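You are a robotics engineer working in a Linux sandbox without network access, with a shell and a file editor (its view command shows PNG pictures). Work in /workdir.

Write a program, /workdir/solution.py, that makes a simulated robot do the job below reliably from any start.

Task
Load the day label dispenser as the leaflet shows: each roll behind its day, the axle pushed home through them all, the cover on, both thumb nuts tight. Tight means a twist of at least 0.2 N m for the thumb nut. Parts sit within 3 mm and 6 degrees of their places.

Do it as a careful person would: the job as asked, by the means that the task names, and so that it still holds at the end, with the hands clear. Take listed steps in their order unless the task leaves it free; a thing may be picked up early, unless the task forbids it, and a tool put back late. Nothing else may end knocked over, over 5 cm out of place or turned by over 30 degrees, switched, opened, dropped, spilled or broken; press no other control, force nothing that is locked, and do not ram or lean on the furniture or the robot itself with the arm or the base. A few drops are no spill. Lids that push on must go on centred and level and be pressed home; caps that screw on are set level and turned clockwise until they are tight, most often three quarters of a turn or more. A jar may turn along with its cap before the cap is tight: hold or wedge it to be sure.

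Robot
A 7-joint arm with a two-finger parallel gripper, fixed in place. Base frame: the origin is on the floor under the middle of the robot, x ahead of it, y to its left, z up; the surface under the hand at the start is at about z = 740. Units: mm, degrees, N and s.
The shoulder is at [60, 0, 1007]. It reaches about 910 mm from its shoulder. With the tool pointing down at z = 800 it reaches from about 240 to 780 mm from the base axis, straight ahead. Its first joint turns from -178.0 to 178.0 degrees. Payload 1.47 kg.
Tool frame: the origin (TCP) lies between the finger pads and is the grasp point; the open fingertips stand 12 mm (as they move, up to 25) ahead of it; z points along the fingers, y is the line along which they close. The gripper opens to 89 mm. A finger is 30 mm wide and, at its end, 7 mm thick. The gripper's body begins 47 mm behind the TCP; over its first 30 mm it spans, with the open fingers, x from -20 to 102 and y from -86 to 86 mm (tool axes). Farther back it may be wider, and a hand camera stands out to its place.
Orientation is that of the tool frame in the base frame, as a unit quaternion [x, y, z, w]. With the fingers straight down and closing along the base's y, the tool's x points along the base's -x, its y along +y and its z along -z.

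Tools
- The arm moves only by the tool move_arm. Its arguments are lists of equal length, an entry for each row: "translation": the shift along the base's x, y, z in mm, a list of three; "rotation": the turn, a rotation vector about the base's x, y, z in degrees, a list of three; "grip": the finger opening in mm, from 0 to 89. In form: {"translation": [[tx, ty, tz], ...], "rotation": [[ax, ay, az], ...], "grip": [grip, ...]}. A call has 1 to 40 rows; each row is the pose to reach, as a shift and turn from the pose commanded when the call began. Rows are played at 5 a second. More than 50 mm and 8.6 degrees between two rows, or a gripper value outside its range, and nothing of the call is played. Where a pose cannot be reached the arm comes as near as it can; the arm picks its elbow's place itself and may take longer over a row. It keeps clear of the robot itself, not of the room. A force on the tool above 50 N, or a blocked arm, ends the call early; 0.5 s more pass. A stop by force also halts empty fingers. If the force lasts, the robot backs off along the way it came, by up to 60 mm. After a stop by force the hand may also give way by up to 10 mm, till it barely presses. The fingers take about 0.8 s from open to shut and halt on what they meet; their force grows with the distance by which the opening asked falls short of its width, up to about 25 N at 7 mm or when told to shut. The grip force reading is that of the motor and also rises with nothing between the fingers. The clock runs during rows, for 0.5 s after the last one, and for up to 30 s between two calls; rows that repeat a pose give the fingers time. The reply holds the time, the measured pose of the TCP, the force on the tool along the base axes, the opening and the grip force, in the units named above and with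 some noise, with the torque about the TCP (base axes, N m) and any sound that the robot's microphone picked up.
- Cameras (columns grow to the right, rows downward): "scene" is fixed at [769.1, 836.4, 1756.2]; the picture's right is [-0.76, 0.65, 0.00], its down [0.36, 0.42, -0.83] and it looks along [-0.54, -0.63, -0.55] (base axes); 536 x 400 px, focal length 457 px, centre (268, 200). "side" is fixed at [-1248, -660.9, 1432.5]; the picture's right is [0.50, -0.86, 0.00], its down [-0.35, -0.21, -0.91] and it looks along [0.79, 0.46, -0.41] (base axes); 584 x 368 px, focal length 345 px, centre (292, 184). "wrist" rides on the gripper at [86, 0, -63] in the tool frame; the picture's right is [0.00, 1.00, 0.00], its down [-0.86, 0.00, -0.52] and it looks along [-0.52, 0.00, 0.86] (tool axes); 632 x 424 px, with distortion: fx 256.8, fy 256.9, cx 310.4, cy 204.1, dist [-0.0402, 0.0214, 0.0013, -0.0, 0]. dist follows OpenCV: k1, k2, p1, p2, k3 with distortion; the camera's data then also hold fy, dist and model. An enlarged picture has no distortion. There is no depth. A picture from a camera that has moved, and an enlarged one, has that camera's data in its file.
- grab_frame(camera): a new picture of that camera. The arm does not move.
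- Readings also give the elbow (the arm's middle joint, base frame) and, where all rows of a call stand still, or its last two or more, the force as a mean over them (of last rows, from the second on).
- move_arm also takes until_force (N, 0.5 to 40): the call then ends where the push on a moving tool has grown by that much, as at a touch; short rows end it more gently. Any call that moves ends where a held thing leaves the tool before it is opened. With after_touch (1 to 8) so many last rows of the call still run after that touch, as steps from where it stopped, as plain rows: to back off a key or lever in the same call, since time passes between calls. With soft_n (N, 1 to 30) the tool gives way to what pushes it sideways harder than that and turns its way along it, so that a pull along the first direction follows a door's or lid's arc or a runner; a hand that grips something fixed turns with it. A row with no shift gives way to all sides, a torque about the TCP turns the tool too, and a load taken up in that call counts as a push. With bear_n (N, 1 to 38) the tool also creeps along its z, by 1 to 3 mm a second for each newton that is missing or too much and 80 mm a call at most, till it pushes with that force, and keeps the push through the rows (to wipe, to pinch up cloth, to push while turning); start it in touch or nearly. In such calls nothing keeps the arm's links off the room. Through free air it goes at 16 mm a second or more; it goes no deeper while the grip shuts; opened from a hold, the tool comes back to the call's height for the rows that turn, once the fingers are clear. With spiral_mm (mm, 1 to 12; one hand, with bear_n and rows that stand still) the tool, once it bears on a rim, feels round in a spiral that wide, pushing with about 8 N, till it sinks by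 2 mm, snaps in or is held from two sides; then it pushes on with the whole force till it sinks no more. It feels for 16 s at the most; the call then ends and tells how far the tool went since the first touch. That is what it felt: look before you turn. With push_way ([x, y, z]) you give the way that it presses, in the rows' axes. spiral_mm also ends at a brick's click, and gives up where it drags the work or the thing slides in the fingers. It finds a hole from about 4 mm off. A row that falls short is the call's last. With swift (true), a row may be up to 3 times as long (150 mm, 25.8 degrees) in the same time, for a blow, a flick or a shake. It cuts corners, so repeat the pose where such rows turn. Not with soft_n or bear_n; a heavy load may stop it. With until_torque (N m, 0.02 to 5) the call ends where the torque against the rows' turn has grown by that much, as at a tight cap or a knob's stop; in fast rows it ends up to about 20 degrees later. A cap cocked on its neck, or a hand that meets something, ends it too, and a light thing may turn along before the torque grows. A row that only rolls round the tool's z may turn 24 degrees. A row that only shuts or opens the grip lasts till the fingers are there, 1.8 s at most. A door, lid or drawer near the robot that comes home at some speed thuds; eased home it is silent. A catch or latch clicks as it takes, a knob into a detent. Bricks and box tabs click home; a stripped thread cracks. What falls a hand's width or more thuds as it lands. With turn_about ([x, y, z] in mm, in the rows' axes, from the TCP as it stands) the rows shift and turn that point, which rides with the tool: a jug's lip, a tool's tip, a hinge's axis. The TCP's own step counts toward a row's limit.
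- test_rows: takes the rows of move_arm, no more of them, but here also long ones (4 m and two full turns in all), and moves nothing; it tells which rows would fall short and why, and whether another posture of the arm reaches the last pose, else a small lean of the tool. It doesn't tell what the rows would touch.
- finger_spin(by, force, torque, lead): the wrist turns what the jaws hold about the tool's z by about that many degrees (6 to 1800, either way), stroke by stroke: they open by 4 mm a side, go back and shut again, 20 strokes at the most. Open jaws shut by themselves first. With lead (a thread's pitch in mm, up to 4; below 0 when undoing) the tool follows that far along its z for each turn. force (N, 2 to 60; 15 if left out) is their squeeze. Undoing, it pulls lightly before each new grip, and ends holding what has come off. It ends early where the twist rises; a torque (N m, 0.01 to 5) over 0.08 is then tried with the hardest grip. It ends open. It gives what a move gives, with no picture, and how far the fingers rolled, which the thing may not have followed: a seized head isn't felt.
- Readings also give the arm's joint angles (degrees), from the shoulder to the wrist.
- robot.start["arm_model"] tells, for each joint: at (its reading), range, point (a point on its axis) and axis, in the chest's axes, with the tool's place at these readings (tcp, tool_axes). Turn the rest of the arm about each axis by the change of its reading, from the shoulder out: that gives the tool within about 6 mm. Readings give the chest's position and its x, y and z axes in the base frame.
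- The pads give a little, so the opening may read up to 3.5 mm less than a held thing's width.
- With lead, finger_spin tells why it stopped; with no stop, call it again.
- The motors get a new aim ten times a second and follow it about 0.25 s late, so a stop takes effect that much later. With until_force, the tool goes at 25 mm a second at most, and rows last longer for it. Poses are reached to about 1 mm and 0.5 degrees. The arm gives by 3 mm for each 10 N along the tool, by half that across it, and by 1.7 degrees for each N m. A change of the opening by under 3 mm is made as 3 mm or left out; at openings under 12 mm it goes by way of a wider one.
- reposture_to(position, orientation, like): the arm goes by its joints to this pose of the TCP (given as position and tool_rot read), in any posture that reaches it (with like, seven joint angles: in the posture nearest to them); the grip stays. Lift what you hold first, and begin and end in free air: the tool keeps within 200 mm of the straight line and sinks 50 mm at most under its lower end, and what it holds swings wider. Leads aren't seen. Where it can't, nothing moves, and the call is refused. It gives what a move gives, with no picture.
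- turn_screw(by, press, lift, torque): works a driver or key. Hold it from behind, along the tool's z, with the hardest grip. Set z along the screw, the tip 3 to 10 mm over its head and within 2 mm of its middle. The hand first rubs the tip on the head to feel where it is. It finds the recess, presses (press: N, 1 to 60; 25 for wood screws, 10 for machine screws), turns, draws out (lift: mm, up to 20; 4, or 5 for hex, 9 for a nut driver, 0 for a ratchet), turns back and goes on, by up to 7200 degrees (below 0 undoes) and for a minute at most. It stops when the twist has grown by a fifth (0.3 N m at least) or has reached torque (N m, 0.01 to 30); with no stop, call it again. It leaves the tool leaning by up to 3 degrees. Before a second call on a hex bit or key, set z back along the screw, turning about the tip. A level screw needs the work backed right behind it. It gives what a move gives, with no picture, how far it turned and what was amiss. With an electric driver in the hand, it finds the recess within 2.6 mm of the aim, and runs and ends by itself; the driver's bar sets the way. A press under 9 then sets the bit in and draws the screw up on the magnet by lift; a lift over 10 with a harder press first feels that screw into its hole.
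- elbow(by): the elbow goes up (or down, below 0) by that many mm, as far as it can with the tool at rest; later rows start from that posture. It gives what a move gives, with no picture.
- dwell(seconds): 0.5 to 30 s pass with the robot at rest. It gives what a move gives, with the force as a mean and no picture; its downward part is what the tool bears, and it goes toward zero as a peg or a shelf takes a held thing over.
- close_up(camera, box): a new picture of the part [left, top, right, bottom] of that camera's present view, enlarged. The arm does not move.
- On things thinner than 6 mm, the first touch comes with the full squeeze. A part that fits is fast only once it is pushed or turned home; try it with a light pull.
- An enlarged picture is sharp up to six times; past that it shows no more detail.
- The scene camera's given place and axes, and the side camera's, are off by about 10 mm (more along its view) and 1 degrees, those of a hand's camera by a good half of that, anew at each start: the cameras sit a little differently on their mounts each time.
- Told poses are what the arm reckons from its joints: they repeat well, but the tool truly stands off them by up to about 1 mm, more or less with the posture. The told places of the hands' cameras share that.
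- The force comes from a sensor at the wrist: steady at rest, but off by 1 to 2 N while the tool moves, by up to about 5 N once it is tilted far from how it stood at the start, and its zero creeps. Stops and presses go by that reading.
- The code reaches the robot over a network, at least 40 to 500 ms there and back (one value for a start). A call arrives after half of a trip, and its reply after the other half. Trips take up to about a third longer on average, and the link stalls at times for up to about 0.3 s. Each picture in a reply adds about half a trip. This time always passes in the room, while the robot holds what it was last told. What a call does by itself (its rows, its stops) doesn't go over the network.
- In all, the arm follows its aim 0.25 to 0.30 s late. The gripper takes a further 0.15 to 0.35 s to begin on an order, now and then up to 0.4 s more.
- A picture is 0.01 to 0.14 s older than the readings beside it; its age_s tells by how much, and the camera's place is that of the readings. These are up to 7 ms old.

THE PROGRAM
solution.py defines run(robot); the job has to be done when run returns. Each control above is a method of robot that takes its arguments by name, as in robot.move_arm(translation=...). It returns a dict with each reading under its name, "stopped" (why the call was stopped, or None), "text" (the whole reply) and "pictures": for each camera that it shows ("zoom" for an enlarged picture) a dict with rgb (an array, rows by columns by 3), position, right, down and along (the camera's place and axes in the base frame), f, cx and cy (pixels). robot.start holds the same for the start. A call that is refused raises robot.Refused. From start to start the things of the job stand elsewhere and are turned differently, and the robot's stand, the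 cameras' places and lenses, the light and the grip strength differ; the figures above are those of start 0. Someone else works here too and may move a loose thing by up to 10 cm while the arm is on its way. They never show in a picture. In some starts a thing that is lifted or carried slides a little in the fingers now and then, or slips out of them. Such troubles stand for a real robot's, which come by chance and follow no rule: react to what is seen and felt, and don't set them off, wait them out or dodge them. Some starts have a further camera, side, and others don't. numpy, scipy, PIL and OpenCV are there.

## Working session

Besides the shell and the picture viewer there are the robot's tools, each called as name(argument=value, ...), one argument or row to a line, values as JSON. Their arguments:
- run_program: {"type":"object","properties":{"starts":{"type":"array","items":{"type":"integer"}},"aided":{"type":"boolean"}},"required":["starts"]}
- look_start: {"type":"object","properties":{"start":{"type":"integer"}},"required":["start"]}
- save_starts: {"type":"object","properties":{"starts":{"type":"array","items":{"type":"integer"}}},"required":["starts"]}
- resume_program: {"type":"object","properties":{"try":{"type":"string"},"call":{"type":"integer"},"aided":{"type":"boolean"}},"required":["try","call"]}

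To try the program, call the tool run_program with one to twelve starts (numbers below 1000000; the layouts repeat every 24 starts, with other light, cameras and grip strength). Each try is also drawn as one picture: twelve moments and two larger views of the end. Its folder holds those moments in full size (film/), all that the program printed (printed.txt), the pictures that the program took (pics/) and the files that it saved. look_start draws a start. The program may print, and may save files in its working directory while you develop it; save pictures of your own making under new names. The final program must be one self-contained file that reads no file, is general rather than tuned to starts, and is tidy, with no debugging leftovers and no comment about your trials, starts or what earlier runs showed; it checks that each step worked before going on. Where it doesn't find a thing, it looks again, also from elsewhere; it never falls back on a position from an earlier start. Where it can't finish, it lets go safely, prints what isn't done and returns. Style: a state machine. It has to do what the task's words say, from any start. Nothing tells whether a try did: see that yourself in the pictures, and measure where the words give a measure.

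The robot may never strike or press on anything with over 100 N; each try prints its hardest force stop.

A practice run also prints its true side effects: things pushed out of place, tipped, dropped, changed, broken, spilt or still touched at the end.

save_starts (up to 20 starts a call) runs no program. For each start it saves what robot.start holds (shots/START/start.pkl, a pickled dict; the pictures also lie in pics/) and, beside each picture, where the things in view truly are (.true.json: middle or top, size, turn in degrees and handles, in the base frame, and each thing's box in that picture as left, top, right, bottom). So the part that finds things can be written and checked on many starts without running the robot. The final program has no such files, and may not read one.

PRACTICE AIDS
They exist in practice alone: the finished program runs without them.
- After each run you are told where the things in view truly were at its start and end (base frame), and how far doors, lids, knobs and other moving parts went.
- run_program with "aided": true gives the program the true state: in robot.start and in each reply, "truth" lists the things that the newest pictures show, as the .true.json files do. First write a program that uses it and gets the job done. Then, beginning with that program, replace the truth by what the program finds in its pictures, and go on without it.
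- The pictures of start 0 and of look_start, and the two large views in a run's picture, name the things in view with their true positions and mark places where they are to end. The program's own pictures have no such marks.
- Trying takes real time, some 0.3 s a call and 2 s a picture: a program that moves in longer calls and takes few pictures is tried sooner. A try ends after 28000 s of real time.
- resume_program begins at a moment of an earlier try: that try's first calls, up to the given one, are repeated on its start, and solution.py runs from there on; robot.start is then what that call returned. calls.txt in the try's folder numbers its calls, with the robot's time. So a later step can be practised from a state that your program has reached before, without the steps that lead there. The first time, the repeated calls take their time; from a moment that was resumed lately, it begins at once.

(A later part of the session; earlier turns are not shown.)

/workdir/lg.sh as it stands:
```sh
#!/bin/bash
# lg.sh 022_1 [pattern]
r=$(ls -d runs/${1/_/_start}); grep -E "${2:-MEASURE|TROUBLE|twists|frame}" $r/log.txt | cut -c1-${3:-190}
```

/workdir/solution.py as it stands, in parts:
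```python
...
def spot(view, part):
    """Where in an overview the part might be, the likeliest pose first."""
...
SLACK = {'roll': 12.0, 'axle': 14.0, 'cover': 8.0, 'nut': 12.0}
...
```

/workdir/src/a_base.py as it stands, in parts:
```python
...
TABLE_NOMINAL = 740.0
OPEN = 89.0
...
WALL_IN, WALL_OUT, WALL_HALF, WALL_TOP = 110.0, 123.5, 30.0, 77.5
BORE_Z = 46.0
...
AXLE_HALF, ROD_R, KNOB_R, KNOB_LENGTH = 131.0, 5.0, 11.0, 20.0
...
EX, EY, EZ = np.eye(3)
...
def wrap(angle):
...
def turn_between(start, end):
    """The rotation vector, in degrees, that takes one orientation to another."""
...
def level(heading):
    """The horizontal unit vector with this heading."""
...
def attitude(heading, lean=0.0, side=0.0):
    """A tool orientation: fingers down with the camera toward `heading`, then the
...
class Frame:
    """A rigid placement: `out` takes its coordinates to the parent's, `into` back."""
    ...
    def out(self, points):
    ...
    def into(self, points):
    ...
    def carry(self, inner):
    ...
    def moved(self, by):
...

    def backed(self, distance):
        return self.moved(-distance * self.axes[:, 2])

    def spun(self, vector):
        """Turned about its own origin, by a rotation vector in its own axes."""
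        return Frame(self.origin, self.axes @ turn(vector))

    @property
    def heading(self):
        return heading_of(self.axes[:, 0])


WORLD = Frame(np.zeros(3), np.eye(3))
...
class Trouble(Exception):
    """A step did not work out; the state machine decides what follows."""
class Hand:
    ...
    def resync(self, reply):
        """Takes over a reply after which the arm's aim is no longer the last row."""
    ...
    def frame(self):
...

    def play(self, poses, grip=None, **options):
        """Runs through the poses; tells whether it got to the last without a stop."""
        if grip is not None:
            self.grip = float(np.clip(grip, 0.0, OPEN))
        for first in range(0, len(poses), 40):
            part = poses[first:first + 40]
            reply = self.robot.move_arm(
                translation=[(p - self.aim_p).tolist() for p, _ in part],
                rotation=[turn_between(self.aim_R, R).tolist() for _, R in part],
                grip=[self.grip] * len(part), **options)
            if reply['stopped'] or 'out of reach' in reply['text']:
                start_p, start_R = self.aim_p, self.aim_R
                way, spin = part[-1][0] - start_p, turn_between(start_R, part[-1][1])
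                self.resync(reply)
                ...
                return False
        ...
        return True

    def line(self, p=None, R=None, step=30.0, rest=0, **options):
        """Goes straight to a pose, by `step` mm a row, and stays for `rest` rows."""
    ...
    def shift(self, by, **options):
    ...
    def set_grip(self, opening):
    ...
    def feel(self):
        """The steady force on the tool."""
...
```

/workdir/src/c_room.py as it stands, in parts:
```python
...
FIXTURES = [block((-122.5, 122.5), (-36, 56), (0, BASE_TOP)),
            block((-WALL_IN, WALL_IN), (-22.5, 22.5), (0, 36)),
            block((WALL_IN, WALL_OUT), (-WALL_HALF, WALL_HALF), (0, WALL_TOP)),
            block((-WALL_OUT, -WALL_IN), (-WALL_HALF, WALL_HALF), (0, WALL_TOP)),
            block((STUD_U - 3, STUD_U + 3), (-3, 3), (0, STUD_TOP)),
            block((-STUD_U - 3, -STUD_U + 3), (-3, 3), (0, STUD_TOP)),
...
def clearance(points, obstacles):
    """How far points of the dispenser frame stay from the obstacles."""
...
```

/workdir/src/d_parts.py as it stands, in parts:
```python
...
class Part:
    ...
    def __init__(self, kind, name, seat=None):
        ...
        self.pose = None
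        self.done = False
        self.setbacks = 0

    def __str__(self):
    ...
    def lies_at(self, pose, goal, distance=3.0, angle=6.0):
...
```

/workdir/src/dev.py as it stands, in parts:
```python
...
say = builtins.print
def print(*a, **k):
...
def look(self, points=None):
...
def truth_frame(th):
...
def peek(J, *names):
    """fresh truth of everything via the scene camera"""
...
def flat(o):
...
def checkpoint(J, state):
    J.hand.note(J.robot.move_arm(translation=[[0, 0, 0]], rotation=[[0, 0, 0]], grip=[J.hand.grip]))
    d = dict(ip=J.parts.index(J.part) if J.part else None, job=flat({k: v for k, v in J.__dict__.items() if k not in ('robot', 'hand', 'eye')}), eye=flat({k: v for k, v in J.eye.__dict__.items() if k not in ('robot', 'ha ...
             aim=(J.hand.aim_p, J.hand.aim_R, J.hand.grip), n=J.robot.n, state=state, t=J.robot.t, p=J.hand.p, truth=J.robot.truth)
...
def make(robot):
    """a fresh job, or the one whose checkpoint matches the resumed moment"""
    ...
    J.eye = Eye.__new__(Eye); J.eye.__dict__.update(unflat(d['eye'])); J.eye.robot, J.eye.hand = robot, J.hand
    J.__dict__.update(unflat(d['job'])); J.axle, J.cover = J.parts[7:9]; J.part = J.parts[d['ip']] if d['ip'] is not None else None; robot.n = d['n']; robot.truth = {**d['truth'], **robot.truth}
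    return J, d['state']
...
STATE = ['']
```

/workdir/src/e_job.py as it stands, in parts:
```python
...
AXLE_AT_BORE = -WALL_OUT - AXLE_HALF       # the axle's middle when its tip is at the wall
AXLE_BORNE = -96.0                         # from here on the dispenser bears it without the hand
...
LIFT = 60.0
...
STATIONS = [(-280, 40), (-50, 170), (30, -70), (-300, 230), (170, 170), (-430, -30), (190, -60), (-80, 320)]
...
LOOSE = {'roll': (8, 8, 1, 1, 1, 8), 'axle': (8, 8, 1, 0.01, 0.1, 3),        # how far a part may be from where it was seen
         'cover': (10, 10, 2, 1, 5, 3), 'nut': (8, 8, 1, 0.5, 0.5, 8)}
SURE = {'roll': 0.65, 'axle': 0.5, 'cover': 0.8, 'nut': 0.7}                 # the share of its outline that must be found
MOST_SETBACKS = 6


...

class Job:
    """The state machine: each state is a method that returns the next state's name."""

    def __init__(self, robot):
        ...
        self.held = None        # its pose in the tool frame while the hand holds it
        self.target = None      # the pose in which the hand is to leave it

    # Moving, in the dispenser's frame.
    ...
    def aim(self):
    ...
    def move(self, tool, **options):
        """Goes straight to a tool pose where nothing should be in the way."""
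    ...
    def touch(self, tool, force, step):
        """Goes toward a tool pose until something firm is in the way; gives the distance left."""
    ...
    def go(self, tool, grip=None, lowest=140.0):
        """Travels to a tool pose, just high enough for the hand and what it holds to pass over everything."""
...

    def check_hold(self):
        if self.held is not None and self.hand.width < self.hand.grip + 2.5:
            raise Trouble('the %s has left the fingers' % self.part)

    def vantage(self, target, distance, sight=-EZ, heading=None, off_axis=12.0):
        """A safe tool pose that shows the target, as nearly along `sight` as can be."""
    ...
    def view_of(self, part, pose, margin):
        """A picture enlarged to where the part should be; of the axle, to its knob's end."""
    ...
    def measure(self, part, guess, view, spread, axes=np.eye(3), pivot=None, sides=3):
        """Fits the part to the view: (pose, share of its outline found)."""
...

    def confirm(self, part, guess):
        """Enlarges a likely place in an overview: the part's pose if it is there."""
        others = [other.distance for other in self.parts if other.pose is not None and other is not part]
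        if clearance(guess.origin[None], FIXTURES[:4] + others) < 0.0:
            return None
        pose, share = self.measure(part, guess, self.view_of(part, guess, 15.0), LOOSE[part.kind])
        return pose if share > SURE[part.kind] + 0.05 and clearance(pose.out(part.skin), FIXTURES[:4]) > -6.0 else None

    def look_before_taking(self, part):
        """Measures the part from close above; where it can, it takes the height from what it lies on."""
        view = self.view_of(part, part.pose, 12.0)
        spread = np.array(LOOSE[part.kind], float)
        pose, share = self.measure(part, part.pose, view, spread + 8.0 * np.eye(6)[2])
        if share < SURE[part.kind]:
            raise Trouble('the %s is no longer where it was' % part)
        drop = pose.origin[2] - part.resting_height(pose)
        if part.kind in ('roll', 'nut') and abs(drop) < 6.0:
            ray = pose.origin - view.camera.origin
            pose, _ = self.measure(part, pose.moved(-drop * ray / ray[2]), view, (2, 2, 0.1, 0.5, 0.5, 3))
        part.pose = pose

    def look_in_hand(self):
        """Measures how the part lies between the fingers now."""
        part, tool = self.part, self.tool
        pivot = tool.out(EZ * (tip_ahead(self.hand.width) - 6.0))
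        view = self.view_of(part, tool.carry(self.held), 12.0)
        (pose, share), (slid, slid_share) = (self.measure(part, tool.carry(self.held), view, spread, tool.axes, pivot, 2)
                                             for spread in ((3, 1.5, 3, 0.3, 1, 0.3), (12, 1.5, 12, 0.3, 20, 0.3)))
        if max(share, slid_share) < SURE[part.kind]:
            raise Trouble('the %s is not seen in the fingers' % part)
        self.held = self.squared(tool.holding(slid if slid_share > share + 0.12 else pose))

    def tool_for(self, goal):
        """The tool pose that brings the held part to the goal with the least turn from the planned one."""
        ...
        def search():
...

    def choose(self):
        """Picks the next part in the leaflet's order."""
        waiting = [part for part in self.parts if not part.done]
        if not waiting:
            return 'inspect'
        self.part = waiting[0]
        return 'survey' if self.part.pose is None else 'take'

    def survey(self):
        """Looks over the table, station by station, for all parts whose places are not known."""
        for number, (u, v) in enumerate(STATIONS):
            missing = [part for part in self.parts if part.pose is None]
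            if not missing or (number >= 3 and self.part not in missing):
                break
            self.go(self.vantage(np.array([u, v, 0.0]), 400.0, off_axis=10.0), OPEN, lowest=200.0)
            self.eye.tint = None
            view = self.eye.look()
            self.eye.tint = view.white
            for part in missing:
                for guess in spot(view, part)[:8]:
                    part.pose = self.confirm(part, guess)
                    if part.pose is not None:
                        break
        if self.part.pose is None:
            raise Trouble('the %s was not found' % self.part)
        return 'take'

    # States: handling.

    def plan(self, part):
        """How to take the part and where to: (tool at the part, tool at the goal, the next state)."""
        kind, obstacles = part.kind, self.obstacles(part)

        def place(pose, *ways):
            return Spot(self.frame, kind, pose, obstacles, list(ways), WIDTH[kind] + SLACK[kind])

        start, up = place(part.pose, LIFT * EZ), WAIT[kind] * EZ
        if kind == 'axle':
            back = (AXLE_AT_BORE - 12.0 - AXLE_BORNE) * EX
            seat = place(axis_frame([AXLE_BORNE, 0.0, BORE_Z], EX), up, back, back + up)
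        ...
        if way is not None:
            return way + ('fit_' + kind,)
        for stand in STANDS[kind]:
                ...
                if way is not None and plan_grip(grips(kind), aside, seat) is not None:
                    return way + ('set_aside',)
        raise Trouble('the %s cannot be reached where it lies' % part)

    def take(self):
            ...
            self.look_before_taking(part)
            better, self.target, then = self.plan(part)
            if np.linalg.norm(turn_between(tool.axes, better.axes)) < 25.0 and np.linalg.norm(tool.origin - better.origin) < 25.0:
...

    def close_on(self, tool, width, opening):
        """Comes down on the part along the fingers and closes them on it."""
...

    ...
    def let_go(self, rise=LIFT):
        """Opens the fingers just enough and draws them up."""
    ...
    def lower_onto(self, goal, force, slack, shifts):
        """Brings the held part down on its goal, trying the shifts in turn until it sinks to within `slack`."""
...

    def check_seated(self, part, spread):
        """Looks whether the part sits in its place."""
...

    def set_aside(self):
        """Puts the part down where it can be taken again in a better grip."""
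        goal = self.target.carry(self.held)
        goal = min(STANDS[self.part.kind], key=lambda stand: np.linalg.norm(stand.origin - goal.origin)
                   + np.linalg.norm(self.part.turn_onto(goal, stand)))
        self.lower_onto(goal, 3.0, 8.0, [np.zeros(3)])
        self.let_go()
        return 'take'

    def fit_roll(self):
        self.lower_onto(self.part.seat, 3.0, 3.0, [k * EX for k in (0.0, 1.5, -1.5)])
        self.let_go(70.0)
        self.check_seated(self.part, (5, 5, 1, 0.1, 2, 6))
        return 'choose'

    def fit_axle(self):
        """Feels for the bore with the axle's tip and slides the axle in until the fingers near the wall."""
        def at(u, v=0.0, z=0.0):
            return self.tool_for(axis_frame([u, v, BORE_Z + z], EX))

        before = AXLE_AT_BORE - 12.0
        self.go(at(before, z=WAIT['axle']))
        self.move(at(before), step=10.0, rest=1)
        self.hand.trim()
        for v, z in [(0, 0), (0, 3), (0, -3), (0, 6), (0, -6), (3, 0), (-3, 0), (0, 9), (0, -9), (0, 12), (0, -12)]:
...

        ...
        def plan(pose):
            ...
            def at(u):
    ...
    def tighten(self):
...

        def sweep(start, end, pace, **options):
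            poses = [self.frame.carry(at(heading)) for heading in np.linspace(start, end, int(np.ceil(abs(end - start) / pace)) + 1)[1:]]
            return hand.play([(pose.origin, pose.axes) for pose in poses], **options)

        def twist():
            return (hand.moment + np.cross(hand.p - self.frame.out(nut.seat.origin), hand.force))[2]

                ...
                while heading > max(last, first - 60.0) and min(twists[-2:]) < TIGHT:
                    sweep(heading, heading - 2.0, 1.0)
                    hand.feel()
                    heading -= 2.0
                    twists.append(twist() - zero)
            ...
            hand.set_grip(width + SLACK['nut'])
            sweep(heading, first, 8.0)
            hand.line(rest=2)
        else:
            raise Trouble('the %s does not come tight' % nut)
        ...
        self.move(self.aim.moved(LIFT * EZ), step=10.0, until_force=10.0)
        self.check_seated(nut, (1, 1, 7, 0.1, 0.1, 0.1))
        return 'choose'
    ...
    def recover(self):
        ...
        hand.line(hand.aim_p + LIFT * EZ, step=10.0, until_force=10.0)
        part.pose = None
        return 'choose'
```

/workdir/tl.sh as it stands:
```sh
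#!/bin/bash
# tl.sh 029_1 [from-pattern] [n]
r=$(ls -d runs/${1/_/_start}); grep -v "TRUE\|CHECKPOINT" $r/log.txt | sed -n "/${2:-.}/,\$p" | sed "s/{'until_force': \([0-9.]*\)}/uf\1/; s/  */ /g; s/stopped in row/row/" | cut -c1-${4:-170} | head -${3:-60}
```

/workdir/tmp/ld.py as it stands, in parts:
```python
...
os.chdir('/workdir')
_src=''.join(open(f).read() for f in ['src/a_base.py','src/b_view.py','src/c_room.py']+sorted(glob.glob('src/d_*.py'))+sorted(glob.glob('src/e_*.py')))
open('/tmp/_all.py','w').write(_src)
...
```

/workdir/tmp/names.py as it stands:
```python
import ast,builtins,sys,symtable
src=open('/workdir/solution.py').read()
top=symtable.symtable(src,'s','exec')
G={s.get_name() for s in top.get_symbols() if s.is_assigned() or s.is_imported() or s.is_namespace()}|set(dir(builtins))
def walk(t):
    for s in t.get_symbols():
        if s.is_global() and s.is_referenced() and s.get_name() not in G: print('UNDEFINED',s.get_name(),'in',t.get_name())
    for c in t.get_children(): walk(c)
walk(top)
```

```bash
cd /workdir && cp -r src src_bak1 && python3 - <<'EOF'
import re
p='src/e_job.py'; s=open(p).read()
def sub(a,b,cnt=1):
    global s
    assert s.count(a)>=1, a
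    s=s.replace(a,b,cnt)
def between(a,b,new):
    global s
    i=s.index(a); j=s.index(b,i) if b else len(s)
    s=s[:i]+new+s[j:]

sub("MOST_SETBACKS = 6\n", """SEATED = {'roll': (200.0, 0.0, (5, 5, 1, 0.1, 2, 6)),                        # for a part in its place: the distance and
          'axle': (190.0, 0.35, (10, 2.5, 1, 0.01, 0.1, 0.1)),               # slant of the look, and how far it may be off
          'cover': (260.0, 0.0, (6, 6, 0.5, 1, 1, 2)), 'nut': (190.0, 0.6, (1, 1, 7, 0.1, 0.1, 0.1))}
REDO = {'roll': 'take', 'axle': 'push_axle', 'cover': 'take', 'nut': 'tighten'}
MOST_SETBACKS = 8
""")
sub("""class Job:
""", """def in_bore(pose):
    \"\"\"Whether the axle at this pose has its tip inside the dispenser.\"\"\"
    u, v, z = pose.out(AXLE_HALF * EX)
    return pose.axes[0, 0] > 0.97 and -WALL_OUT - 8.0 < u < WALL_OUT + 15.0 and np.hypot(v, z - BORE_Z) < 20.0


class Job:
""")
sub("""        self.target = None      # the pose in which the hand is to leave it
""", """        self.source = None      # the pose in which the hand took it
        self.target = None      # the pose in which the hand is to leave it
        self.stand = None       # where it is to be set aside, if it cannot go straight to its place
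        self.inspected = False
        self.setbacks = {}
""")
sub("""    def check_hold(self):
        if self.held is not None and self.hand.width < self.hand.grip + 2.5:
""", """    def check_hold(self):
        if self.held is not None and not self.hand.squeezing:
""")
between("    def confirm(self, part, guess):", "    def look_before_taking", '''    def confirm(self, part, guess):
        """Enlarges a likely place in an overview: the part's pose if it is there."""
        others = [other.distance for other in self.parts if other.pose is not None and other is not part]
        if clearance(guess.out([part.solids[0].middle]), FIXTURES[:4] + others) < 0.0:
            return None
        pose, share = self.measure(part, guess, self.view_of(part, guess, 15.0), LOOSE[part.kind])
        nested = any(part.lies_at(pose, nest, 12.0, 15.0) for nest in self.nests(part))
        return pose if share > SURE[part.kind] + 0.05 and (nested or clearance(pose.out(part.skin), FIXTURES[:4]) > -6.0) else None

    def nests(self, part):
        """The poses in which the part may rest in the dispenser, its own place first."""
        if part.kind == 'axle':
            return [part.seat.moved(-back * EX) for back in range(0, 106, 15)]
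        return [part.seat] + [other.seat for other in self.parts if other.kind == part.kind and other is not part and not other.done]

    def seated(self, part):
        """Looks at the part's place, from other sides if need be; tells whether it sits right."""
        distance, slant, spread = SEATED[part.kind]
        part.pose = None
        for across in (0.0, 0.45, -0.45):
            self.go(self.vantage(part.seat.out(part.solids[0].middle), distance, (slant, across, -1.0)))
            pose, share = self.measure(part, part.seat, self.view_of(part, part.seat, 12.0), spread)
            if share > SURE[part.kind] - 0.1:
                part.pose = pose
                if part.lies_at(pose, part.seat):
                    return True
        if part.pose is None:
            raise Trouble('the %s is not seen in its place' % part)
        return False

''')
between("    def choose(self):", "    # States: handling.", '''    def choose(self):
        """Picks the next part in the leaflet's order, and what to do about it."""
        part = self.part = next((part for part in self.parts if not part.done), None)
        if part in (self.axle, None) and not self.inspected:
            return 'inspect'
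        if part is None:
            return 'finish'
        if part.pose is None:
            return 'survey'
        if part.kind == 'axle':
            return 'push_axle' if in_bore(part.pose) else 'take'
        if part.kind == 'nut':
            return 'tighten' if part.lies_at(part.pose, part.seat, 9.0, 15.0) else 'take'
        return 'check' if part.lies_at(part.pose, part.seat) else 'take'

    def survey(self):
        """Looks over the table, station by station, for all parts whose places are not known."""
        wanted, tries = self.part, self.setbacks.get(self.part, 0)
        stations = [np.array([u, v, 0.0]) + min(tries, 1) * 60.0 * level(130.0 * tries) for u, v in STATIONS]
        if wanted.lost_at is not None:
            stations.insert(0, wanted.lost_at * [1, 1, 0])
        for number, station in enumerate(stations):
            missing = [part for part in self.parts if part.pose is None]
            if not missing or (wanted not in missing and (number >= 3 or tries)):
                break
            self.go(self.vantage(station, 400.0, off_axis=10.0), OPEN, lowest=200.0)
            self.eye.tint = None
            view = self.eye.look()
            self.eye.tint = view.white
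            for part in missing:
                guesses = spot(view, part)[:8]
                if part.lost_at is not None and np.hypot(*station[:2]) < 260.0:
                    guesses += self.nests(part)[:None if part.kind == 'axle' else 1]
                part.pose = next(filter(None, (self.confirm(part, guess) for guess in guesses)), None)
        if wanted.pose is None:
            raise Trouble('the %s was not found' % wanted)
        return 'choose'

''')
sub("(tool at the part, tool at the goal, the next state)", "(tool at the part, tool at the goal, the stand if it needs one)")
sub("return way + ('fit_' + kind,)", "return way + (None,)")
sub("return way + ('set_aside',)", "return way + (stand,)")
between("            better, self.target, then = self.plan(part)", "    def close_on", '''            self.source, self.target, self.stand = self.plan(part)
            if (np.linalg.norm(turn_between(tool.axes, self.source.axes)) < 25.0
                    and np.linalg.norm(tool.origin - self.source.origin) < 25.0):
                break
        else:
            raise Trouble('the %s does not stay in place' % part)
        self.close_on(self.source, width, width + SLACK[part.kind])
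        self.move(self.aim.moved(LIFT * EZ), step=10.0, until_force=15.0)
        return 'fit_' + part.kind if self.stand is None else 'set_aside'

''')
between("    def check_seated(self, part, spread):", "    def fit_axle", '''    def set_aside(self):
        """Puts the part down where it can be taken again in a better grip."""
        tool = self.tool_for(self.stand)
        self.go(tool.moved(LIFT * EZ))
        self.touch(tool.moved(12.0 * EZ), 3.0, 5.0)
        self.touch(tool.moved(-4.0 * EZ), 3.0, 1.5)
        self.let_go()
        return 'take'

    def check(self):
        """Makes sure that the part sits in its place."""
        part = self.part
        part.done = self.inspected = False
        if not self.seated(part):
            return self.setback('the %s does not sit right' % part, REDO[part.kind])
        part.done = True
        return 'choose'

    def fit_roll(self):
        self.lower_onto(self.part.seat, 3.0, 3.0, [k * EX for k in (0.0, 1.5, -1.5)])
        self.let_go()
        return 'check'

''')
sub("""        self.let_go(70.0)
        self.check_seated(axle, (10, 2.5, 1, 0.01, 0.1, 0.1))
        return 'choose'
""", """        self.let_go()
        return 'check'
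""")
sub("""        self.let_go(70.0)
        self.check_seated(self.cover, (6, 6, 2, 1, 2, 2))
        return 'choose'
""", """        self.let_go()
        return 'check'
""")
sub("hand.moment + np.cross(hand.p - self.frame.out(nut.seat.origin), hand.force))[2]", "hand.moment + np.cross(hand.p - self.frame.out(nut.seat.origin), hand.force) / 1000.0)[2]")
sub("""        def sweep(start, end, pace, **options):
            poses = [self.frame.carry(at(heading)) for heading in np.linspace(start, end, int(np.ceil(abs(end - start) / pace)) + 1)[1:]]
            return hand.play([(pose.origin, pose.axes) for pose in poses], **options)
""", """        def sweep(start, end, pace, rest=0, **options):
            headings = list(np.linspace(start, end, int(np.ceil(abs(end - start) / pace)) + 1)[1:]) + [end] * rest
            poses = [self.frame.carry(at(heading)) for heading in headings]
            return hand.play([(pose.origin, pose.axes) for pose in poses], **options)
""")
sub("""                    sweep(heading, heading - 2.0, 1.0)
                    hand.feel()
""", """                    sweep(heading, heading - 2.0, 1.0, rest=2)
""")
sub("""            sweep(heading, first, 8.0)
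            hand.line(rest=2)
""", """            sweep(heading, first, 8.0, rest=2)
""")
between("        self.check_seated(nut, (1, 1, 7, 0.1, 0.1, 0.1))", None, '''        return 'check'

    def inspect(self):
        """Looks once more at the rolls before the axle goes in, and at the axle and the nuts in the end."""
        for part in self.parts:
            if part.done and (part.kind in ('axle', 'nut') or not self.axle.done and part.kind == 'roll'):
                self.part = part
                state = self.check()
                if not part.done:
                    return state
        self.inspected = True
        return 'choose'

    # States: setbacks and the end.

    def setback(self, reason, then):
        """Counts a setback against the part at hand; gives the state to go on with."""
        print('Setback: %s.' % reason)
        self.setbacks[self.part] = self.setbacks.get(self.part, 0) + 1
        self.inspected = False
        return then if self.setbacks[self.part] <= MOST_SETBACKS else 'give_up'

    def draw_up(self):
        """Opens the fingers if they press on something that is not held, and lifts the hand out of the work."""
        if self.held is None and self.hand.squeezing:
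            self.hand.set_grip(self.hand.width + 10.0)
        if self.hand.p[2] < TABLE_NOMINAL + 160.0:
            self.hand.shift(LIFT * EZ, step=8.0, until_force=10.0)

    def recover(self):
        """Frees the hand; a part that is still held goes back to where it was taken, any other is looked for anew."""
        part = self.part
        self.hand.feel()
        if self.held is not None:
            pose = self.tool.carry(self.held)
            if not self.hand.squeezing:
                part.pose, self.held = pose, None
            elif part.kind == 'axle' and in_bore(pose):
                if pose.origin[0] > AXLE_BORNE - 1.0:
                    self.let_go()
                    return 'choose'
                self.move(self.aim.moved((AXLE_AT_BORE - 20.0 - pose.origin[0]) * EX), step=4.0, until_force=15.0)
        self.draw_up()
        if self.held is not None:
            self.target, self.stand = self.source, part.pose
            return 'set_aside'
        if part is None:
            return 'locate'
        part.lose()
        return 'choose'

    def give_up(self):
        """Puts down what the hand still holds and leaves the rest as it is."""
        try:
            if self.recover() == 'set_aside':
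                self.set_aside()
        except (Trouble, self.robot.Refused):
            if self.held is not None:
                self.hand.shift(-300.0 * EZ, step=5.0, until_force=3.0)
                self.held = None
            self.draw_up()
        print('Not done: %s.' % ', '.join(str(part) for part in self.parts if not part.done))
        return 'done'

    def finish(self):
        self.go(self.vantage(np.zeros(3), 400.0), OPEN, lowest=200.0)
        print('The dispenser is loaded.')
        return 'done'
''')
open(p,'w').write(s)

p='src/a_base.py'; s=open(p).read()
sub("""    def play(self, poses""", """    @property
    def squeezing(self):
        return self.width > self.grip + 2.5

    def play(self, poses""")
open(p,'w').write(s)
p='src/d_parts.py'; s=open(p).read()
sub("""        self.done = False
        self.setbacks = 0
""", """        self.lost_at = None
        self.done = False
""")
sub("""    @property
    def solids(self):""", """    def lose(self):
        \"\"\"Gives up its pose, keeping only where to begin the search.\"\"\"
        if self.pose is not None:
            self.lost_at, self.pose = self.pose.origin, None

    @property
    def solids(self):""")
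open(p,'w').write(s)
p='src/e_job.py'; s=open(p).read()
sub("""        part.pose = None
        for across in""", """        part.lost_at, part.pose = part.seat.origin, None
        for across in""")
open(p,'w').write(s)
EOF
cat > src/f_run.py <<'EOF'


def run(robot):
    job, state = Job(robot), 'locate'
    while state != 'done':
        try:
            state = getattr(job, state)()
        except (Trouble, robot.Refused) as trouble:
            state = job.setback(trouble, 'recover') if state != 'give_up' else 'done'
EOF
cat > mk.sh <<'EOF'
#!/bin/bash
cd /workdir/src; cat a_base.py b_view.py c_room.py d_*.py e_*.py f_run.py 2>/dev/null > ../solution.py
for f in "$@"; do cat $f.py >> ../solution.py; done
python3 -m py_compile ../solution.py
python3 /workdir/tmp/names.py
EOF
cat > src/m.py <<'EOF'
def run(robot):
    J, state = make(robot); robot = J.robot; troubles = 0
    while state != 'done':
        STATE[0] = TAG[0] = state
        robot.verbose = state not in ('locate', 'calibrate', 'survey', 'check', 'inspect')
        if state in ('take', 'push_axle', 'tighten', 'survey'): checkpoint(J, state)
        print('STATE', state, J.part, 't=%.0f' % robot.t)
        try:
            last, state = state, getattr(J, state)()
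            if last == 'calibrate' and robot.truth:
                T = truth_frame(robot.truth)
                print('frame', T.into(J.frame.origin), wrap(J.frame.heading - T.heading))
        except (Trouble, robot.Refused) as e:
            troubles += 1
            print('TROUBLE', state, J.part, e); say('T%d' % robot.n, state, str(e)[:70])
            peek(J, '')
            if troubles >= MAXT: break
            state = J.setback(e, 'recover') if state != 'give_up' else 'done'
        except Exception:
            print(traceback.format_exc()); say(traceback.format_exc()[-300:]); break
    say('end', state, 'calls', robot.n, 't', robot.t, [str(p) for p in J.parts if not p.done])
    print('END', state, 'calls', robot.n, 't', robot.t, [str(p) for p in J.parts if not p.done])
    peek(J, '')
MAXT = 7
EOF
python3 - <<'EOF'
p='/workdir/src/dev.py'; s=open(p).read()
s=s.replace("job=flat({k: v for k, v in J.__dict__.items() if k not in ('robot', 'hand', 'eye')})","job=flat({k: v for k, v in J.__dict__.items() if k not in ('robot', 'hand', 'eye', 'setbacks')})")
s=s.replace("J.axle, J.cover = J.parts[7:9];","J.axle, J.cover = J.parts[7:9]; J.setbacks = {}; J.__dict__.setdefault('inspected', True); [p.__dict__.setdefault('lost_at', None) for p in J.parts];")
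open(p,'w').write(s)
EOF
./mk.sh dev m; grep CHECKPOINT runs/029_start1/log.txt; nproc; free -g | head -2; df -h /workdir | tail -1; du -sh runs
```

```text
CHECKPOINT take 195 436.6
CHECKPOINT take 217 476.0
CHECKPOINT tighten 229 500.9
CHECKPOINT take 486 964.1
2
               total        used        free      shared  buff/cache   available
Mem:               3           0           3           0           0           3
/dev/vda        252G  2.4G   79G   3% /
886M	runs
```

resume_program(
  try="029_start1",
  call=229,
  aided=true,
)

```text
start 1: the program ran to its end; ended at 1016 s after 173 calls; force stops 0; side effects: none; picture: runs/030_start1/film.png
truly, at the start (base frame, mm): blue label roll middle [570.0, -343.0, 770.0], turned 0.0 degrees; yellow label roll middle [656.0, -259.0, 770.0], turned 0.0 degrees; red label roll middle [570.0, -399.0, 770.0], turned 0.0 degrees; brown label roll middle [570.0, -231.0, 770.0], turned 0.0 degrees; green label roll middle [656.0, -371.0, 770.0], turned 0.0 degrees; orange label roll middle [570.0, -287.0, 770.0], turned 0.0 degrees; black label roll middle [656.0, -315.0, 770.0], turned 0.0 degrees; axle rod middle [421.0, -94.0, 748.0], turned 22.0 degrees; clear cover middle [691.0, 57.0, 755.0], turned -79.0 degrees; thumb nut middle [473.0, -265.0, 748.0], turned -72.0 degrees; thumb nut middle [380.0, -232.0, 748.0], turned -95.0 degrees
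truly, at the end (base frame, mm): blue label roll middle [606.0, 69.0, 786.0], turned 0.0 degrees; yellow label roll middle [606.0, 38.0, 786.0], turned 0.0 degrees; red label roll middle [605.0, 7.0, 786.0], turned 0.0 degrees; brown label roll middle [603.0, -24.0, 786.0], turned 0.0 degrees; green label roll middle [603.0, -55.0, 786.0], turned 0.0 degrees; orange label roll middle [603.0, -86.0, 786.0], turned 0.0 degrees; black label roll middle [603.0, -118.0, 786.0], turned 0.0 degrees; axle rod middle [606.0, -38.0, 785.0], turned -90.0 degrees; clear cover middle [605.0, -24.0, 821.0], turned -90.0 degrees; thumb nut middle [605.0, -142.0, 832.0], turned -86.0 degrees; thumb nut middle [605.0, 92.0, 832.0], turned -79.0 degrees; day label leaflet middle [895.0, -69.0, 873.0], turned -94.0 degrees
resume from /workdir/runs/029_start1/c0229.ck 0.20000000000000284
T310 take the fingers did not close on the SUN nut
end done calls 401 t 1015.4 []
```

```bash
cd /workdir && ./lg.sh 030_1 "STATE|MEASURE|twists|TROUBLE|Setback" 200; ./tl.sh 030_1 "STATE tighten" 26 200
```

```text
STATE tighten MON nut t=502
twists [ 0.    0.03  0.1   0.08  0.12  0.13  0.16  0.15  0.19  0.12  0.14  0.06  0.07  0.11  0.08 -0.    0.16  0.13  0.14  0.12  0.19  0.27  0.19  0.2   0.31  0.28]
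STATE check MON nut t=735
  MEASURE w0304 MON nut q 0.99 [116.9  -0.2  91.6] moved [-0.1 -0.2 -0.4] [ 0.  0. -0.] h -46.8 z 90.0 err [ 1.2 -0.4 -0.5] true yaw -169.1 tilt 0
STATE choose MON nut t=738
STATE take SUN nut t=740
  MEASURE w0307 SUN nut q 1.00 [-240.3  131.6    8.1] moved [ 0.3 -1.3  0.1] [0. 0. 0.] h -115.2 z 90.0 err [ 0.7 -1.5 -0.1] true yaw -162.1 tilt 0
  MEASURE w0307 SUN nut q 1.00 [-240.3  131.6    8. ] moved [ 0. -0.  0.] [0. 0. 0.] h -108.7 z 90.0 err [ 0.7 -1.5 -0.2] true yaw -162.1 tilt 0
TROUBLE take SUN nut the fingers did not close on the SUN nut
Setback: the fingers did not close on the SUN nut.
STATE recover SUN nut t=755
STATE choose SUN nut t=760
STATE survey SUN nut t=760
  MEASURE w0317 SUN nut q 0.99 [-166.   188.6    8. ] moved [2.3 0.1 0. ] [-0.  0.  0.] h 64.9 z 90.0 err [-0.2 -0.3 -0.1] true yaw -162.1 tilt 0
STATE choose SUN nut t=763
STATE take SUN nut t=765
  MEASURE w0320 SUN nut q 0.99 [-165.3  188.     8.3] moved [ 0.8 -0.6  0.3] [-0. -0.  0.] h 114.5 z 90.0 err [ 0.5 -0.9  0.1] true yaw -162.1 tilt 0
  MEASURE w0320 SUN nut q 0.99 [-165.2  188.2    8. ] moved [0. 0. 0.] [-0. -0.  0.] h 136.7 z 90.0 err [ 0.6 -0.7 -0.2] true yaw -162.1 tilt 0
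STATE fit_nut SUN nut t=778
  MEASURE w0326 SUN nut q 1.00 [-116.6   -0.3  115.8] moved [ 0.5  0.2 -0.3] [-0.  0. -0.] h 167.9 z 89.9 err [ 1.7 -1.1 -0.4] true yaw -147.1 tilt 1
  MEASURE w0326 SUN nut q 1.00 [-116.3    0.8  114.8] moved [ 0.8  1.3 -1.3] [ 1.5 -0.4  0. ] h -109.0 z 88.4 err [ 1.9 -0.1 -1.4] true yaw -147.1 tilt 1
STATE tighten SUN nut t=788
twists [0.   0.04 0.09 0.16 0.15 0.11 0.19 0.14 0.09 0.19 0.12 0.28 0.23 0.24 0.28 0.29]
STATE check SUN nut t=999
  MEASURE w0394 SUN nut q 1.00 [-117.1   -0.2   91.6] moved [-0.1 -0.2 -0.4] [ 0.  0. -0.] h -88.4 z 90.0 err [ 1.2 -1.  -0.6] true yaw -176.1 tilt 0
STATE choose SUN nut t=1003
STATE inspect None t=1003
  MEASURE w0396 axle q 1.00 [-13.8  -1.2  45.9] moved [-1.3 -1.2 -0.1] [ 0. -0. -0.] h -0.0 z 0.0 err [ 0.5 -0.7  0.7] true yaw 179.9 tilt 11
  MEASURE w0398 MON nut q 0.99 [116.9  -0.4  91.5] moved [-0.1 -0.4 -0.5] [ 0. -0.  0.] h -92.1 z 90.0 err [ 1.2 -0.6 -0.7] true yaw -169.1 tilt 0
  MEASURE w0400 SUN nut q 1.00 [-117.1    0.1   91.2] moved [-0.1  0.1 -0.8] [ 0. -0.  0.] h -154.6 z 90.0 err [ 1.1 -0.7 -1. ] true yaw -176.1 tilt 0
STATE choose SUN nut t=1012
STATE finish None t=1012
STATE tighten MON nut t=502
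 [231 t=503.8] 4 p=[117. -0.4 117.6] F=[-0.4 -0.4 -0.1] M=[ 0.05 -0.04 -0.01] w=38.9 gf=0.1 
 [232 t=505.3] 2 uf10.0 p=[116.9 -0.3 137.4] F=[-0.2 -0.3 0. ] M=[ 0.03 -0.02 -0.01] w=38.9 gf=0.0 
 [233 t=511.0] 24 p=[116.6 -0.1 137.8] F=[-0.1 -0.1 -0.4] M=[-0.01 -0.02 -0.01] w=38.9 gf=0.2 
 [234 t=513.1] 7 uf5.0 p=[116.4 0.1 117.8] F=[-0.2 -0.3 -0.2] M=[ 0.05 -0.03 -0.01] w=38.9 gf=0.1 
 [235 t=514.9] 4 p=[116.4 -0. 117.8] F=[-0.2 -0.3 -0.1] M=[ 0.02 -0.04 -0.01] w=26.7 gf=27.2 
 [236 t=523.2] 30 {'until_torque': 0.12} p=[117. -0. 117.1] F=[-0.1 -1. -2.1] M=[-0. -0.04 -0.03] w=26.7 gf=27.7 
 [237 t=525.9] 4 p=[116.7 -0. 117.8] F=[-0.1 -0.3 -0.8] M=[ 0.07 -0.05 0. ] w=38.9 gf=0.1 
 [238 t=533.0] 32 p=[116.2 -0.1 117.3] F=[-0.2 -0. 0. ] M=[ 0.01 -0.04 -0.01] w=38.9 gf=0.0 
 [239 t=535.1] 4 p=[116.2 -0.1 117.4] F=[-0.3 -0.1 -0.1] M=[ 0.06 -0.02 -0.01] w=26.7 gf=27.7 
 [240 t=543.0] 30 {'until_torque': 0.12} p=[117. -0.2 116.6] F=[ 0.6 -0.8 0. ] M=[-0.04 -0.02 -0.04] w=26.7 gf=27.4 
 [241 t=545.7] 4 p=[116.9 -0.2 117.4] F=[ 0.1 -0.3 -1. ] M=[0. 0. 0.] w=38.9 gf=0.0 
 [242 t=552.8] 32 p=[116.9 -0.3 116.9] F=[-0. -0.2 0. ] M=[ 0.02 -0.01 -0.01] w=38.9 gf=0.0 
 [243 t=554.7] 4 p=[116.6 -0. 116.9] F=[-0.3 0.2 0.3] M=[ 0.02 -0. -0.01] w=26.7 gf=27.6 
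 [244 t=562.7] 30 {'until_torque': 0.12} p=[116.7 0.2 116.3] F=[-0. -0.8 -0.2] M=[ 0.03 -0.01 -0.01] w=26.7 gf=27.2 
 [245 t=565.4] 4 p=[116.7 0.1 116.5] F=[-0.1 -0.1 -0.6] M=[ 0.03 -0.02 -0.02] w=38.9 gf=0.1 
 [246 t=572.5] 32 p=[116.3 -0.1 116.2] F=[-0.1 -0.3 -0.1] M=[ 0.03 -0.01 0. ] w=38.9 gf=0.1 
 [247 t=574.6] 4 p=[116.3 -0.1 116.3] F=[-0. -0.4 0.1] M=[0.06 0.01 0.01] w=26.7 gf=27.3 
 [248 t=581.7] 30 {'until_torque': 0.12} p=[117.1 -0.4 115.5] F=[ 2.8 -0.3 0. ] M=[ 0.02 -0.04 0.02] w=26.7 gf=27.7 
 [249 t=583.6] 4 p=[116.2 -0.4 115.6] F=[ 0.6 -0.3 -0.2] M=[ 0.03 -0.01 -0.02] w=38.9 gf=0.1 
 [250 t=590.7] 32 p=[116.2 -0.3 115.4] F=[-0.2 0. 0.1] M=[ 0.02 -0.06 -0.01] w=38.9 gf=0.1 
 [251 t=592.8] 4 p=[116.2 -0.4 115.5] F=[-0.2 -0.1 0.1] M=[ 0.05 -0.01 0. ] w=26.7 gf=27.4 
 [252 t=599.5] 30 {'until_torque': 0.12} p=[117.2 -0.1 114.6] F=[ 2.1 -1.2 -0.1] M=[-0.01 -0.04 0.01] w=26.7 gf=27.8 
 [253 t=601.4] 4 p=[116.7 -0.6 115.1] F=[ 0.4 -0.4 -0.7] M=[ 0.04 -0.01 -0.01] w=38.9 gf=0.0 
 [254 t=608.5] 32 p=[116. -0.3 114.7] F=[ 0.1 0. -0.3] M=[ 0.01 -0.02 -0.01] w=38.9 gf=0.0 
 [255 t=610.6] 4 p=[116.9 0.2 114.7] F=[-0.4 0.4 0. ] M=[ 0.04 -0.01 -0.01] w=26.7 gf=27.2 
```

View /workdir/runs/030_start1/film.png

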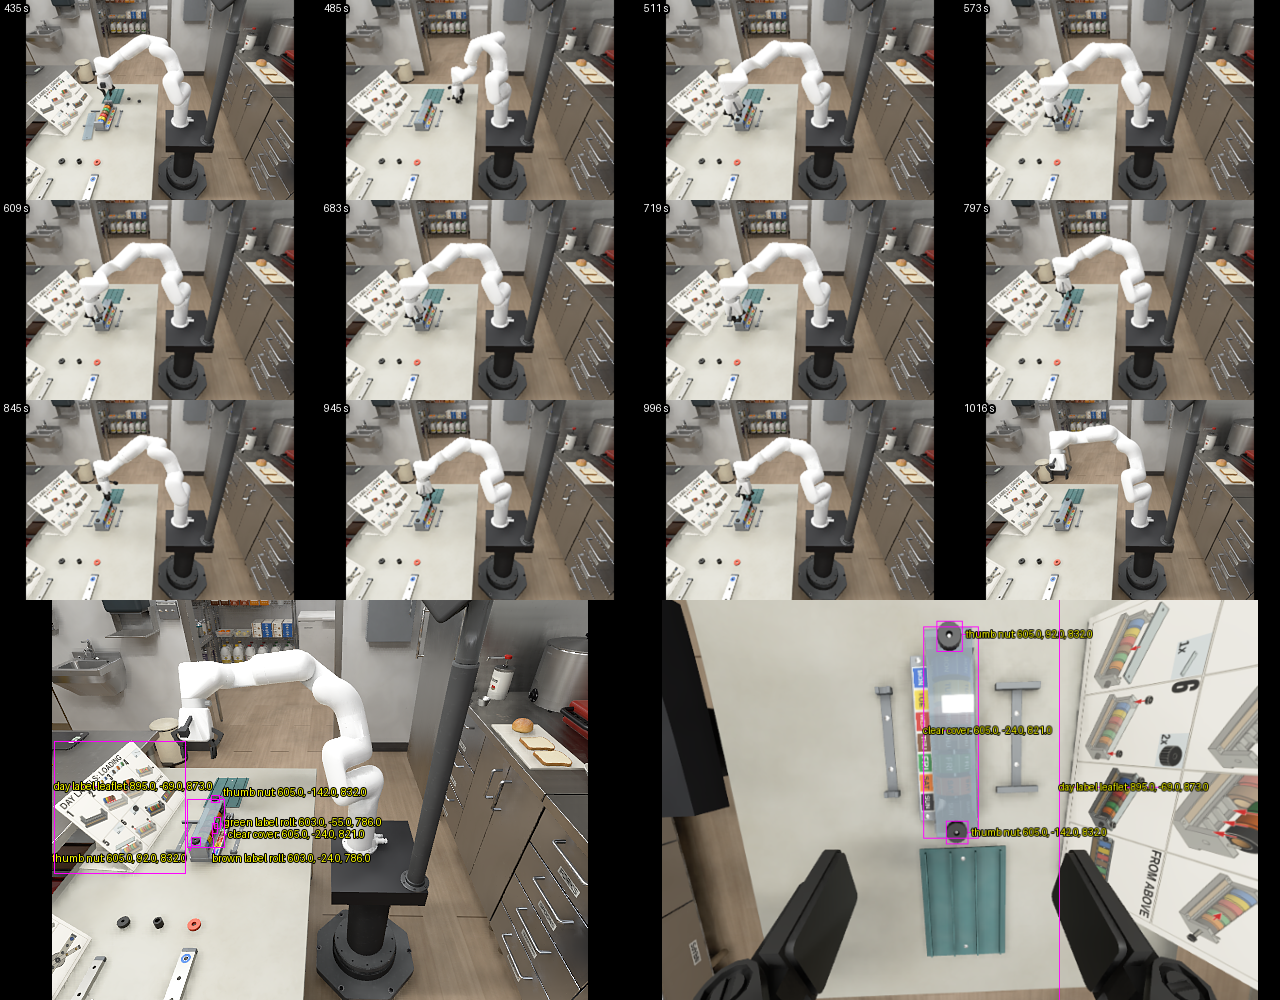

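```bash
cd /workdir && grep -v "TRUE\|CHECK" runs/030_start1/log.txt | sed -n '/\[268 /,/STATE check/p' | sed "s/  */ /g" | cut -c1-230 | head -42; cat src/x5.py
```

```text
 [268 t=674.2] 30 {'until_torque': 0.12} p=[116.8 -0.3 112.3] F=[-0.2 1.1 1. ] M=[0. 0.02 0.07] w=26.7 gf=27.0 
 [269 t=676.1] 4 p=[116.8 -0.3 112.2] F=[-0. -0.3 -0.1] M=[ 0.04 -0.01 -0.01] w=38.9 gf=0.0 
 [270 t=683.2] 32 p=[116.1 -0.2 111.7] F=[-0.2 0.2 0.1] M=[ 0.01 -0.02 -0.01] w=38.9 gf=0.0 
 [271 t=685.3] 4 p=[116.1 -0.2 111.7] F=[-0.2 0. 0.2] M=[ 0.03 -0. 0.02] w=26.7 gf=27.1 
 [272 t=686.5] 30 {'until_torque': 0.12} p=[116.3 -0. 111.7] F=[ 1. -0.2 0.7] M=[ 0.04 -0. -0.11] w=26.7 gf=27.4 stopped in row 3: the torque grew by the amount asked 
 [273 t=688.4] 4 p=[116.3 -0. 111.7] F=[-0.1 -0.1 0.4] M=[ 0.02 -0.03 -0.02] w=38.9 gf=0.2 
 [274 t=689.9] 4 p=[116.4 -0. 111.8] F=[-0.2 -0.1 -0.1] M=[ 0.01 -0.05 0. ] w=38.9 gf=0.1 
 [275 t=692.4] 4 p=[116.4 -0. 111.8] F=[-0.3 -0.2 0.1] M=[0.07 0.08 0.03] w=26.7 gf=27.0 
 [276 t=693.8] 4 p=[116.4 -0. 111.8] F=[-0.6 -0.2 0.2] M=[-0.05 -0.17 0.03] w=26.7 gf=27.3 
 [277 t=695.3] 4 p=[116.4 -0. 111.8] F=[-0.3 -0.3 0.4] M=[0.04 0.05 0.1 ] w=26.7 gf=27.3 
 [278 t=696.8] 4 p=[116.4 -0. 111.8] F=[-0.1 -0.2 0.5] M=[-0. -0.07 0.08] w=26.7 gf=27.4 
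 [279 t=698.3] 4 p=[116.4 -0. 111.7] F=[-0.6 -0.3 0.5] M=[ 0.18 -0.04 0.12] w=26.7 gf=26.9 
 [280 t=699.8] 4 p=[116.5 -0. 111.7] F=[-0.7 -0.5 0.5] M=[-0.01 0.04 0.13] w=26.7 gf=27.5 
 [281 t=701.3] 4 p=[116.5 -0. 111.7] F=[-0.7 -0.1 0.3] M=[-0.01 0. 0.16] w=26.7 gf=27.2 
 [282 t=702.8] 4 p=[116.5 -0. 111.7] F=[-0.2 -0.4 0.2] M=[0.22 0.05 0.15] w=26.7 gf=27.5 
 [283 t=704.3] 4 p=[116.4 -0.1 111.7] F=[-0. -0.2 0.4] M=[-0.09 -0.03 0.19] w=26.7 gf=27.6 
 [284 t=705.8] 4 p=[116.5 -0. 111.6] F=[-0.3 0. -0. ] M=[ 0.09 -0.07 0.12] w=26.7 gf=27.5 
 [285 t=707.3] 4 p=[116.8 -0.1 111.4] F=[-0.4 -0.1 -0.1] M=[ 0.07 -0.02 0.14] w=26.7 gf=27.6 
 [286 t=708.8] 4 p=[116.9 -0. 111.4] F=[-0.4 0. 0. ] M=[ 0.1 -0.01 0.06] w=26.7 gf=27.5 
 [287 t=710.3] 4 p=[116.9 -0. 111.4] F=[-0.2 -0.1 0.2] M=[0.16 0.02 0.07] w=26.7 gf=27.4 
 [288 t=711.8] 4 p=[116.8 -0.1 111.3] F=[-0.3 -0.1 0. ] M=[-0.05 -0.07 0.11] w=26.7 gf=27.0 
 [289 t=713.3] 4 p=[116.8 -0.1 111.3] F=[-0.2 -0.3 -0.2] M=[-0.03 -0.07 0.08] w=26.5 gf=26.8 
 [290 t=714.8] 4 p=[116.8 -0.1 111.3] F=[-0.4 -0.1 0.2] M=[0.22 0.01 0. ] w=26.5 gf=26.3 
 [291 t=716.3] 4 p=[117.1 -0.1 111.3] F=[-0.1 -0.3 0.1] M=[-0.16 -0.06 0.16] w=25.9 gf=25.9 
 [292 t=717.8] 4 p=[117.2 -0.1 111.3] F=[-0.1 -0.1 0.1] M=[ 0.19 -0.02 0.13] w=25.9 gf=26.2 
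 [293 t=719.2] 4 p=[117.2 -0.1 111.3] F=[-0.4 -0.3 0.3] M=[ 0.23 -0.08 0.14] w=25.9 gf=26.2 
 [294 t=720.8] 4 p=[117.3 -0.1 111.3] F=[-0.2 -0.3 0.1] M=[ 0.28 -0.07 0.12] w=25.9 gf=26.1 
 [295 t=722.3] 4 p=[117.3 -0.1 111.2] F=[-0.3 -0.2 0.2] M=[ 0.09 -0.02 0.19] w=26.5 gf=25.6 
 [296 t=723.8] 4 p=[117.4 0.1 111.3] F=[-0. -0.8 -0.2] M=[-0.06 -0.03 0.27] w=26.5 gf=25.6 
 [297 t=725.3] 4 p=[117.3 -0. 111.3] F=[ 1.5 -0.3 -0.1] M=[ 0.17 -0.08 0.19] w=26.5 gf=26.2 
 [298 t=726.8] 4 p=[117.3 -0. 111.3] F=[ 0.5 -0.8 -0.4] M=[ 0.12 -0.08 0.2 ] w=26.5 gf=26.9 
 [299 t=728.2] 4 p=[117.3 -0. 111.3] F=[-0.4 -0.1 -0. ] M=[-0.09 -0.02 0.31] w=26.5 gf=26.0 
 [300 t=729.7] 4 p=[117.5 -0.1 111.3] F=[-0.2 -0.2 0.1] M=[-0.06 -0.06 0.28] w=26.5 gf=26.5 
twists [ 0. 0.03 0.1 0.08 0.12 0.13 0.16 0.15 0.19 0.12 0.14 0.06 0.07 0.11 0.08 -0. 0.16 0.13 0.14 0.12 0.19 0.27 0.19 0.2 0.31 0.28]
 [301 t=731.6] 4 p=[116.8 -0.4 112. ] F=[ 0. -0.3 -0.2] M=[ 0.04 -0.03 -0.02] w=38.3 gf=0.0 
 [302 t=734.7] 6 {'until_force': 10.0} p=[117.4 0.2 172.3] F=[ 0.2 -0.3 -0.3] M=[ 0.03 0.04 -0.01] w=38.3 gf=0.1 
STATE check MON nut t=735
def run(robot):
    J, state = make(robot); robot = J.robot; H = J.hand
    U = J.frame.axes[:, 0]
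    if state == 'cover':
        peek(J, 'cover')
        t = robot.truth['clear cover']; c = J.frame.into(t['centre']); h = wrap(t['yaw'] - J.frame.heading)
        if abs(h) > 90: h = wrap(h + 180)
        cover = flat_frame(c, h)
        obs = FIXTURES + [(lambda P, u=u: drum_distance(P, flat_frame([u, 0, 46], 0), 26, 12.5)) for u in BAY_U]
        for e in (-60, -45, -30, -15, 0, 15, 30, 45, 60):
            g = J.frame.carry(cover.carry(Frame([e, 0, tip_ahead(56) - 7], attitude(0))))
            print(e, J.clear_at(g.origin, g.axes, 64, obs), J.clear_at(g.origin, g.axes, 56, obs))
        grip = Frame([-30, 0, tip_ahead(56) - 7], attitude(0))
        g = cover.carry(grip)
        goto(J, g.backed(90), grip=64)
        TAG[0] = 'hover cover'; J.eye.look()
        to(J, g.backed(12), step=8, rest=1, until_force=4); to(J, g, step=3, rest=2, until_force=4)
        H.set_grip(0)
        H.shift(J.frame.axes @ [0, -10, 20], step=5, rest=1, until_force=5)
        H.shift(EZ * 100, step=10, rest=2)
        TAG[0] = 'held cover'; J.eye.look(); tell(J, 'cover')
        seat = flat_frame([0, 0, WALL_TOP + 3], 0)
        goto(J, seat.moved(EZ * 22).carry(grip), height=140)
        J.eye.look(); tell(J, 'cover')
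        checkpoint(J, 'cover_down')
        to(J, seat.moved(EZ * -3).carry(grip), step=1, until_force=2.5); H.feel(); peek(J, 'cover')
        J.eye.look()
        H.set_grip(68); H.shift(EZ * 60, step=10)
        TAG[0] = 'placed cover'
        for u in (-117, 117):
            J.go(*J.vantage(np.array([u, 0, 90.]), 150, sight=(0, 0, -1), heading=0)); J.eye.look(J.frame.out(corners((u - 20, u + 20), (-30, 30), (85,)))); tell(J, 'cover')
        checkpoint(J, 'nut')
    peek(J, 'nut')
    t = robot.truth['thumb nut0']; c = J.frame.into(t['centre'])
    grip = Frame([0, 0, 25 - 5], attitude(0))
    goto(J, grip.moved(c).backed(60), grip=40)
    TAG[0] = 'hover nut'; J.eye.look(J.frame.out(c + corners((-25, 25), (-25, 25), (0,))))
    to(J, grip.moved(c).backed(15), step=10); to(J, grip.moved(c), step=3, rest=2, until_force=4)
    H.set_grip(0); H.shift(EZ * 60, step=10)
    top = np.array([STUD_U, 0, STUD_TOP + 8])
    goto(J, grip.moved(top + 10 * EZ), height=160)
    TAG[0] = 'held nut'; J.eye.look(H.frame.out(corners((-20, 20), (-25, 25), (0, 45)))); tell(J, 'nut')
    to(J, grip.moved(top - 14 * EZ), step=1, until_force=3); H.feel()
    J.eye.look(H.frame.out(corners((-20, 20), (-25, 25), (0, 45)))); tell(J, 'nut')
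    checkpoint(J, 'spin')
```

```bash
cd /workdir && cat > src/x9.py <<'EOF'
def run(robot):
    J, state = make(robot); robot = J.robot; H = J.hand; robot.verbose = False
    H.resync(robot.start); H.grip = 39.0; J.held = None
    nut = J.parts[9]
    h0 = J.tool.heading; z = J.tool.origin[2]
    def at(h):
        p = J.frame.carry(Frame([117.0, 0, z], attitude(h))); return (p.origin, p.axes)
    def yaw():
        robot.close_up(camera='wrist', box=[250, 200, 360, 280])
        T = [t for t in robot.fresh if 'thumb' in t['name']]
        t = min(T, key=lambda t: np.linalg.norm(J.frame.into(t['centre']) - nut.seat.origin))
        return t['yaw'], t['centre'][2], t['tilt']
    H.set_grip(19)
    print(robot.dwell(seconds=1.0)['text'])
    print('start', yaw())
    for k in range(1, 41):
        H.play([at(h0 - 3 * k + 1.5), at(h0 - 3 * k)] + [at(h0 - 3 * k)] * 2)
        ms = [H.moment[2]]
        for _ in range(3):
            H.line(); ms.append(H.moment[2])
        print('turned', 3 * k, 'tool %.1f' % wrap(h0 - J.tool.heading), yaw(), np.round(ms, 2), H.width, H.force.round(1))
EOF
./mk.sh dev x9; sed -n 268,273p runs/030_start1/calls.txt | cut -c1-150
```

```text
268 674.2 s move_arm
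269 676.1 s move_arm
270 683.2 s move_arm
271 685.3 s move_arm
272 686.5 s move_arm
273 688.4 s move_arm
```

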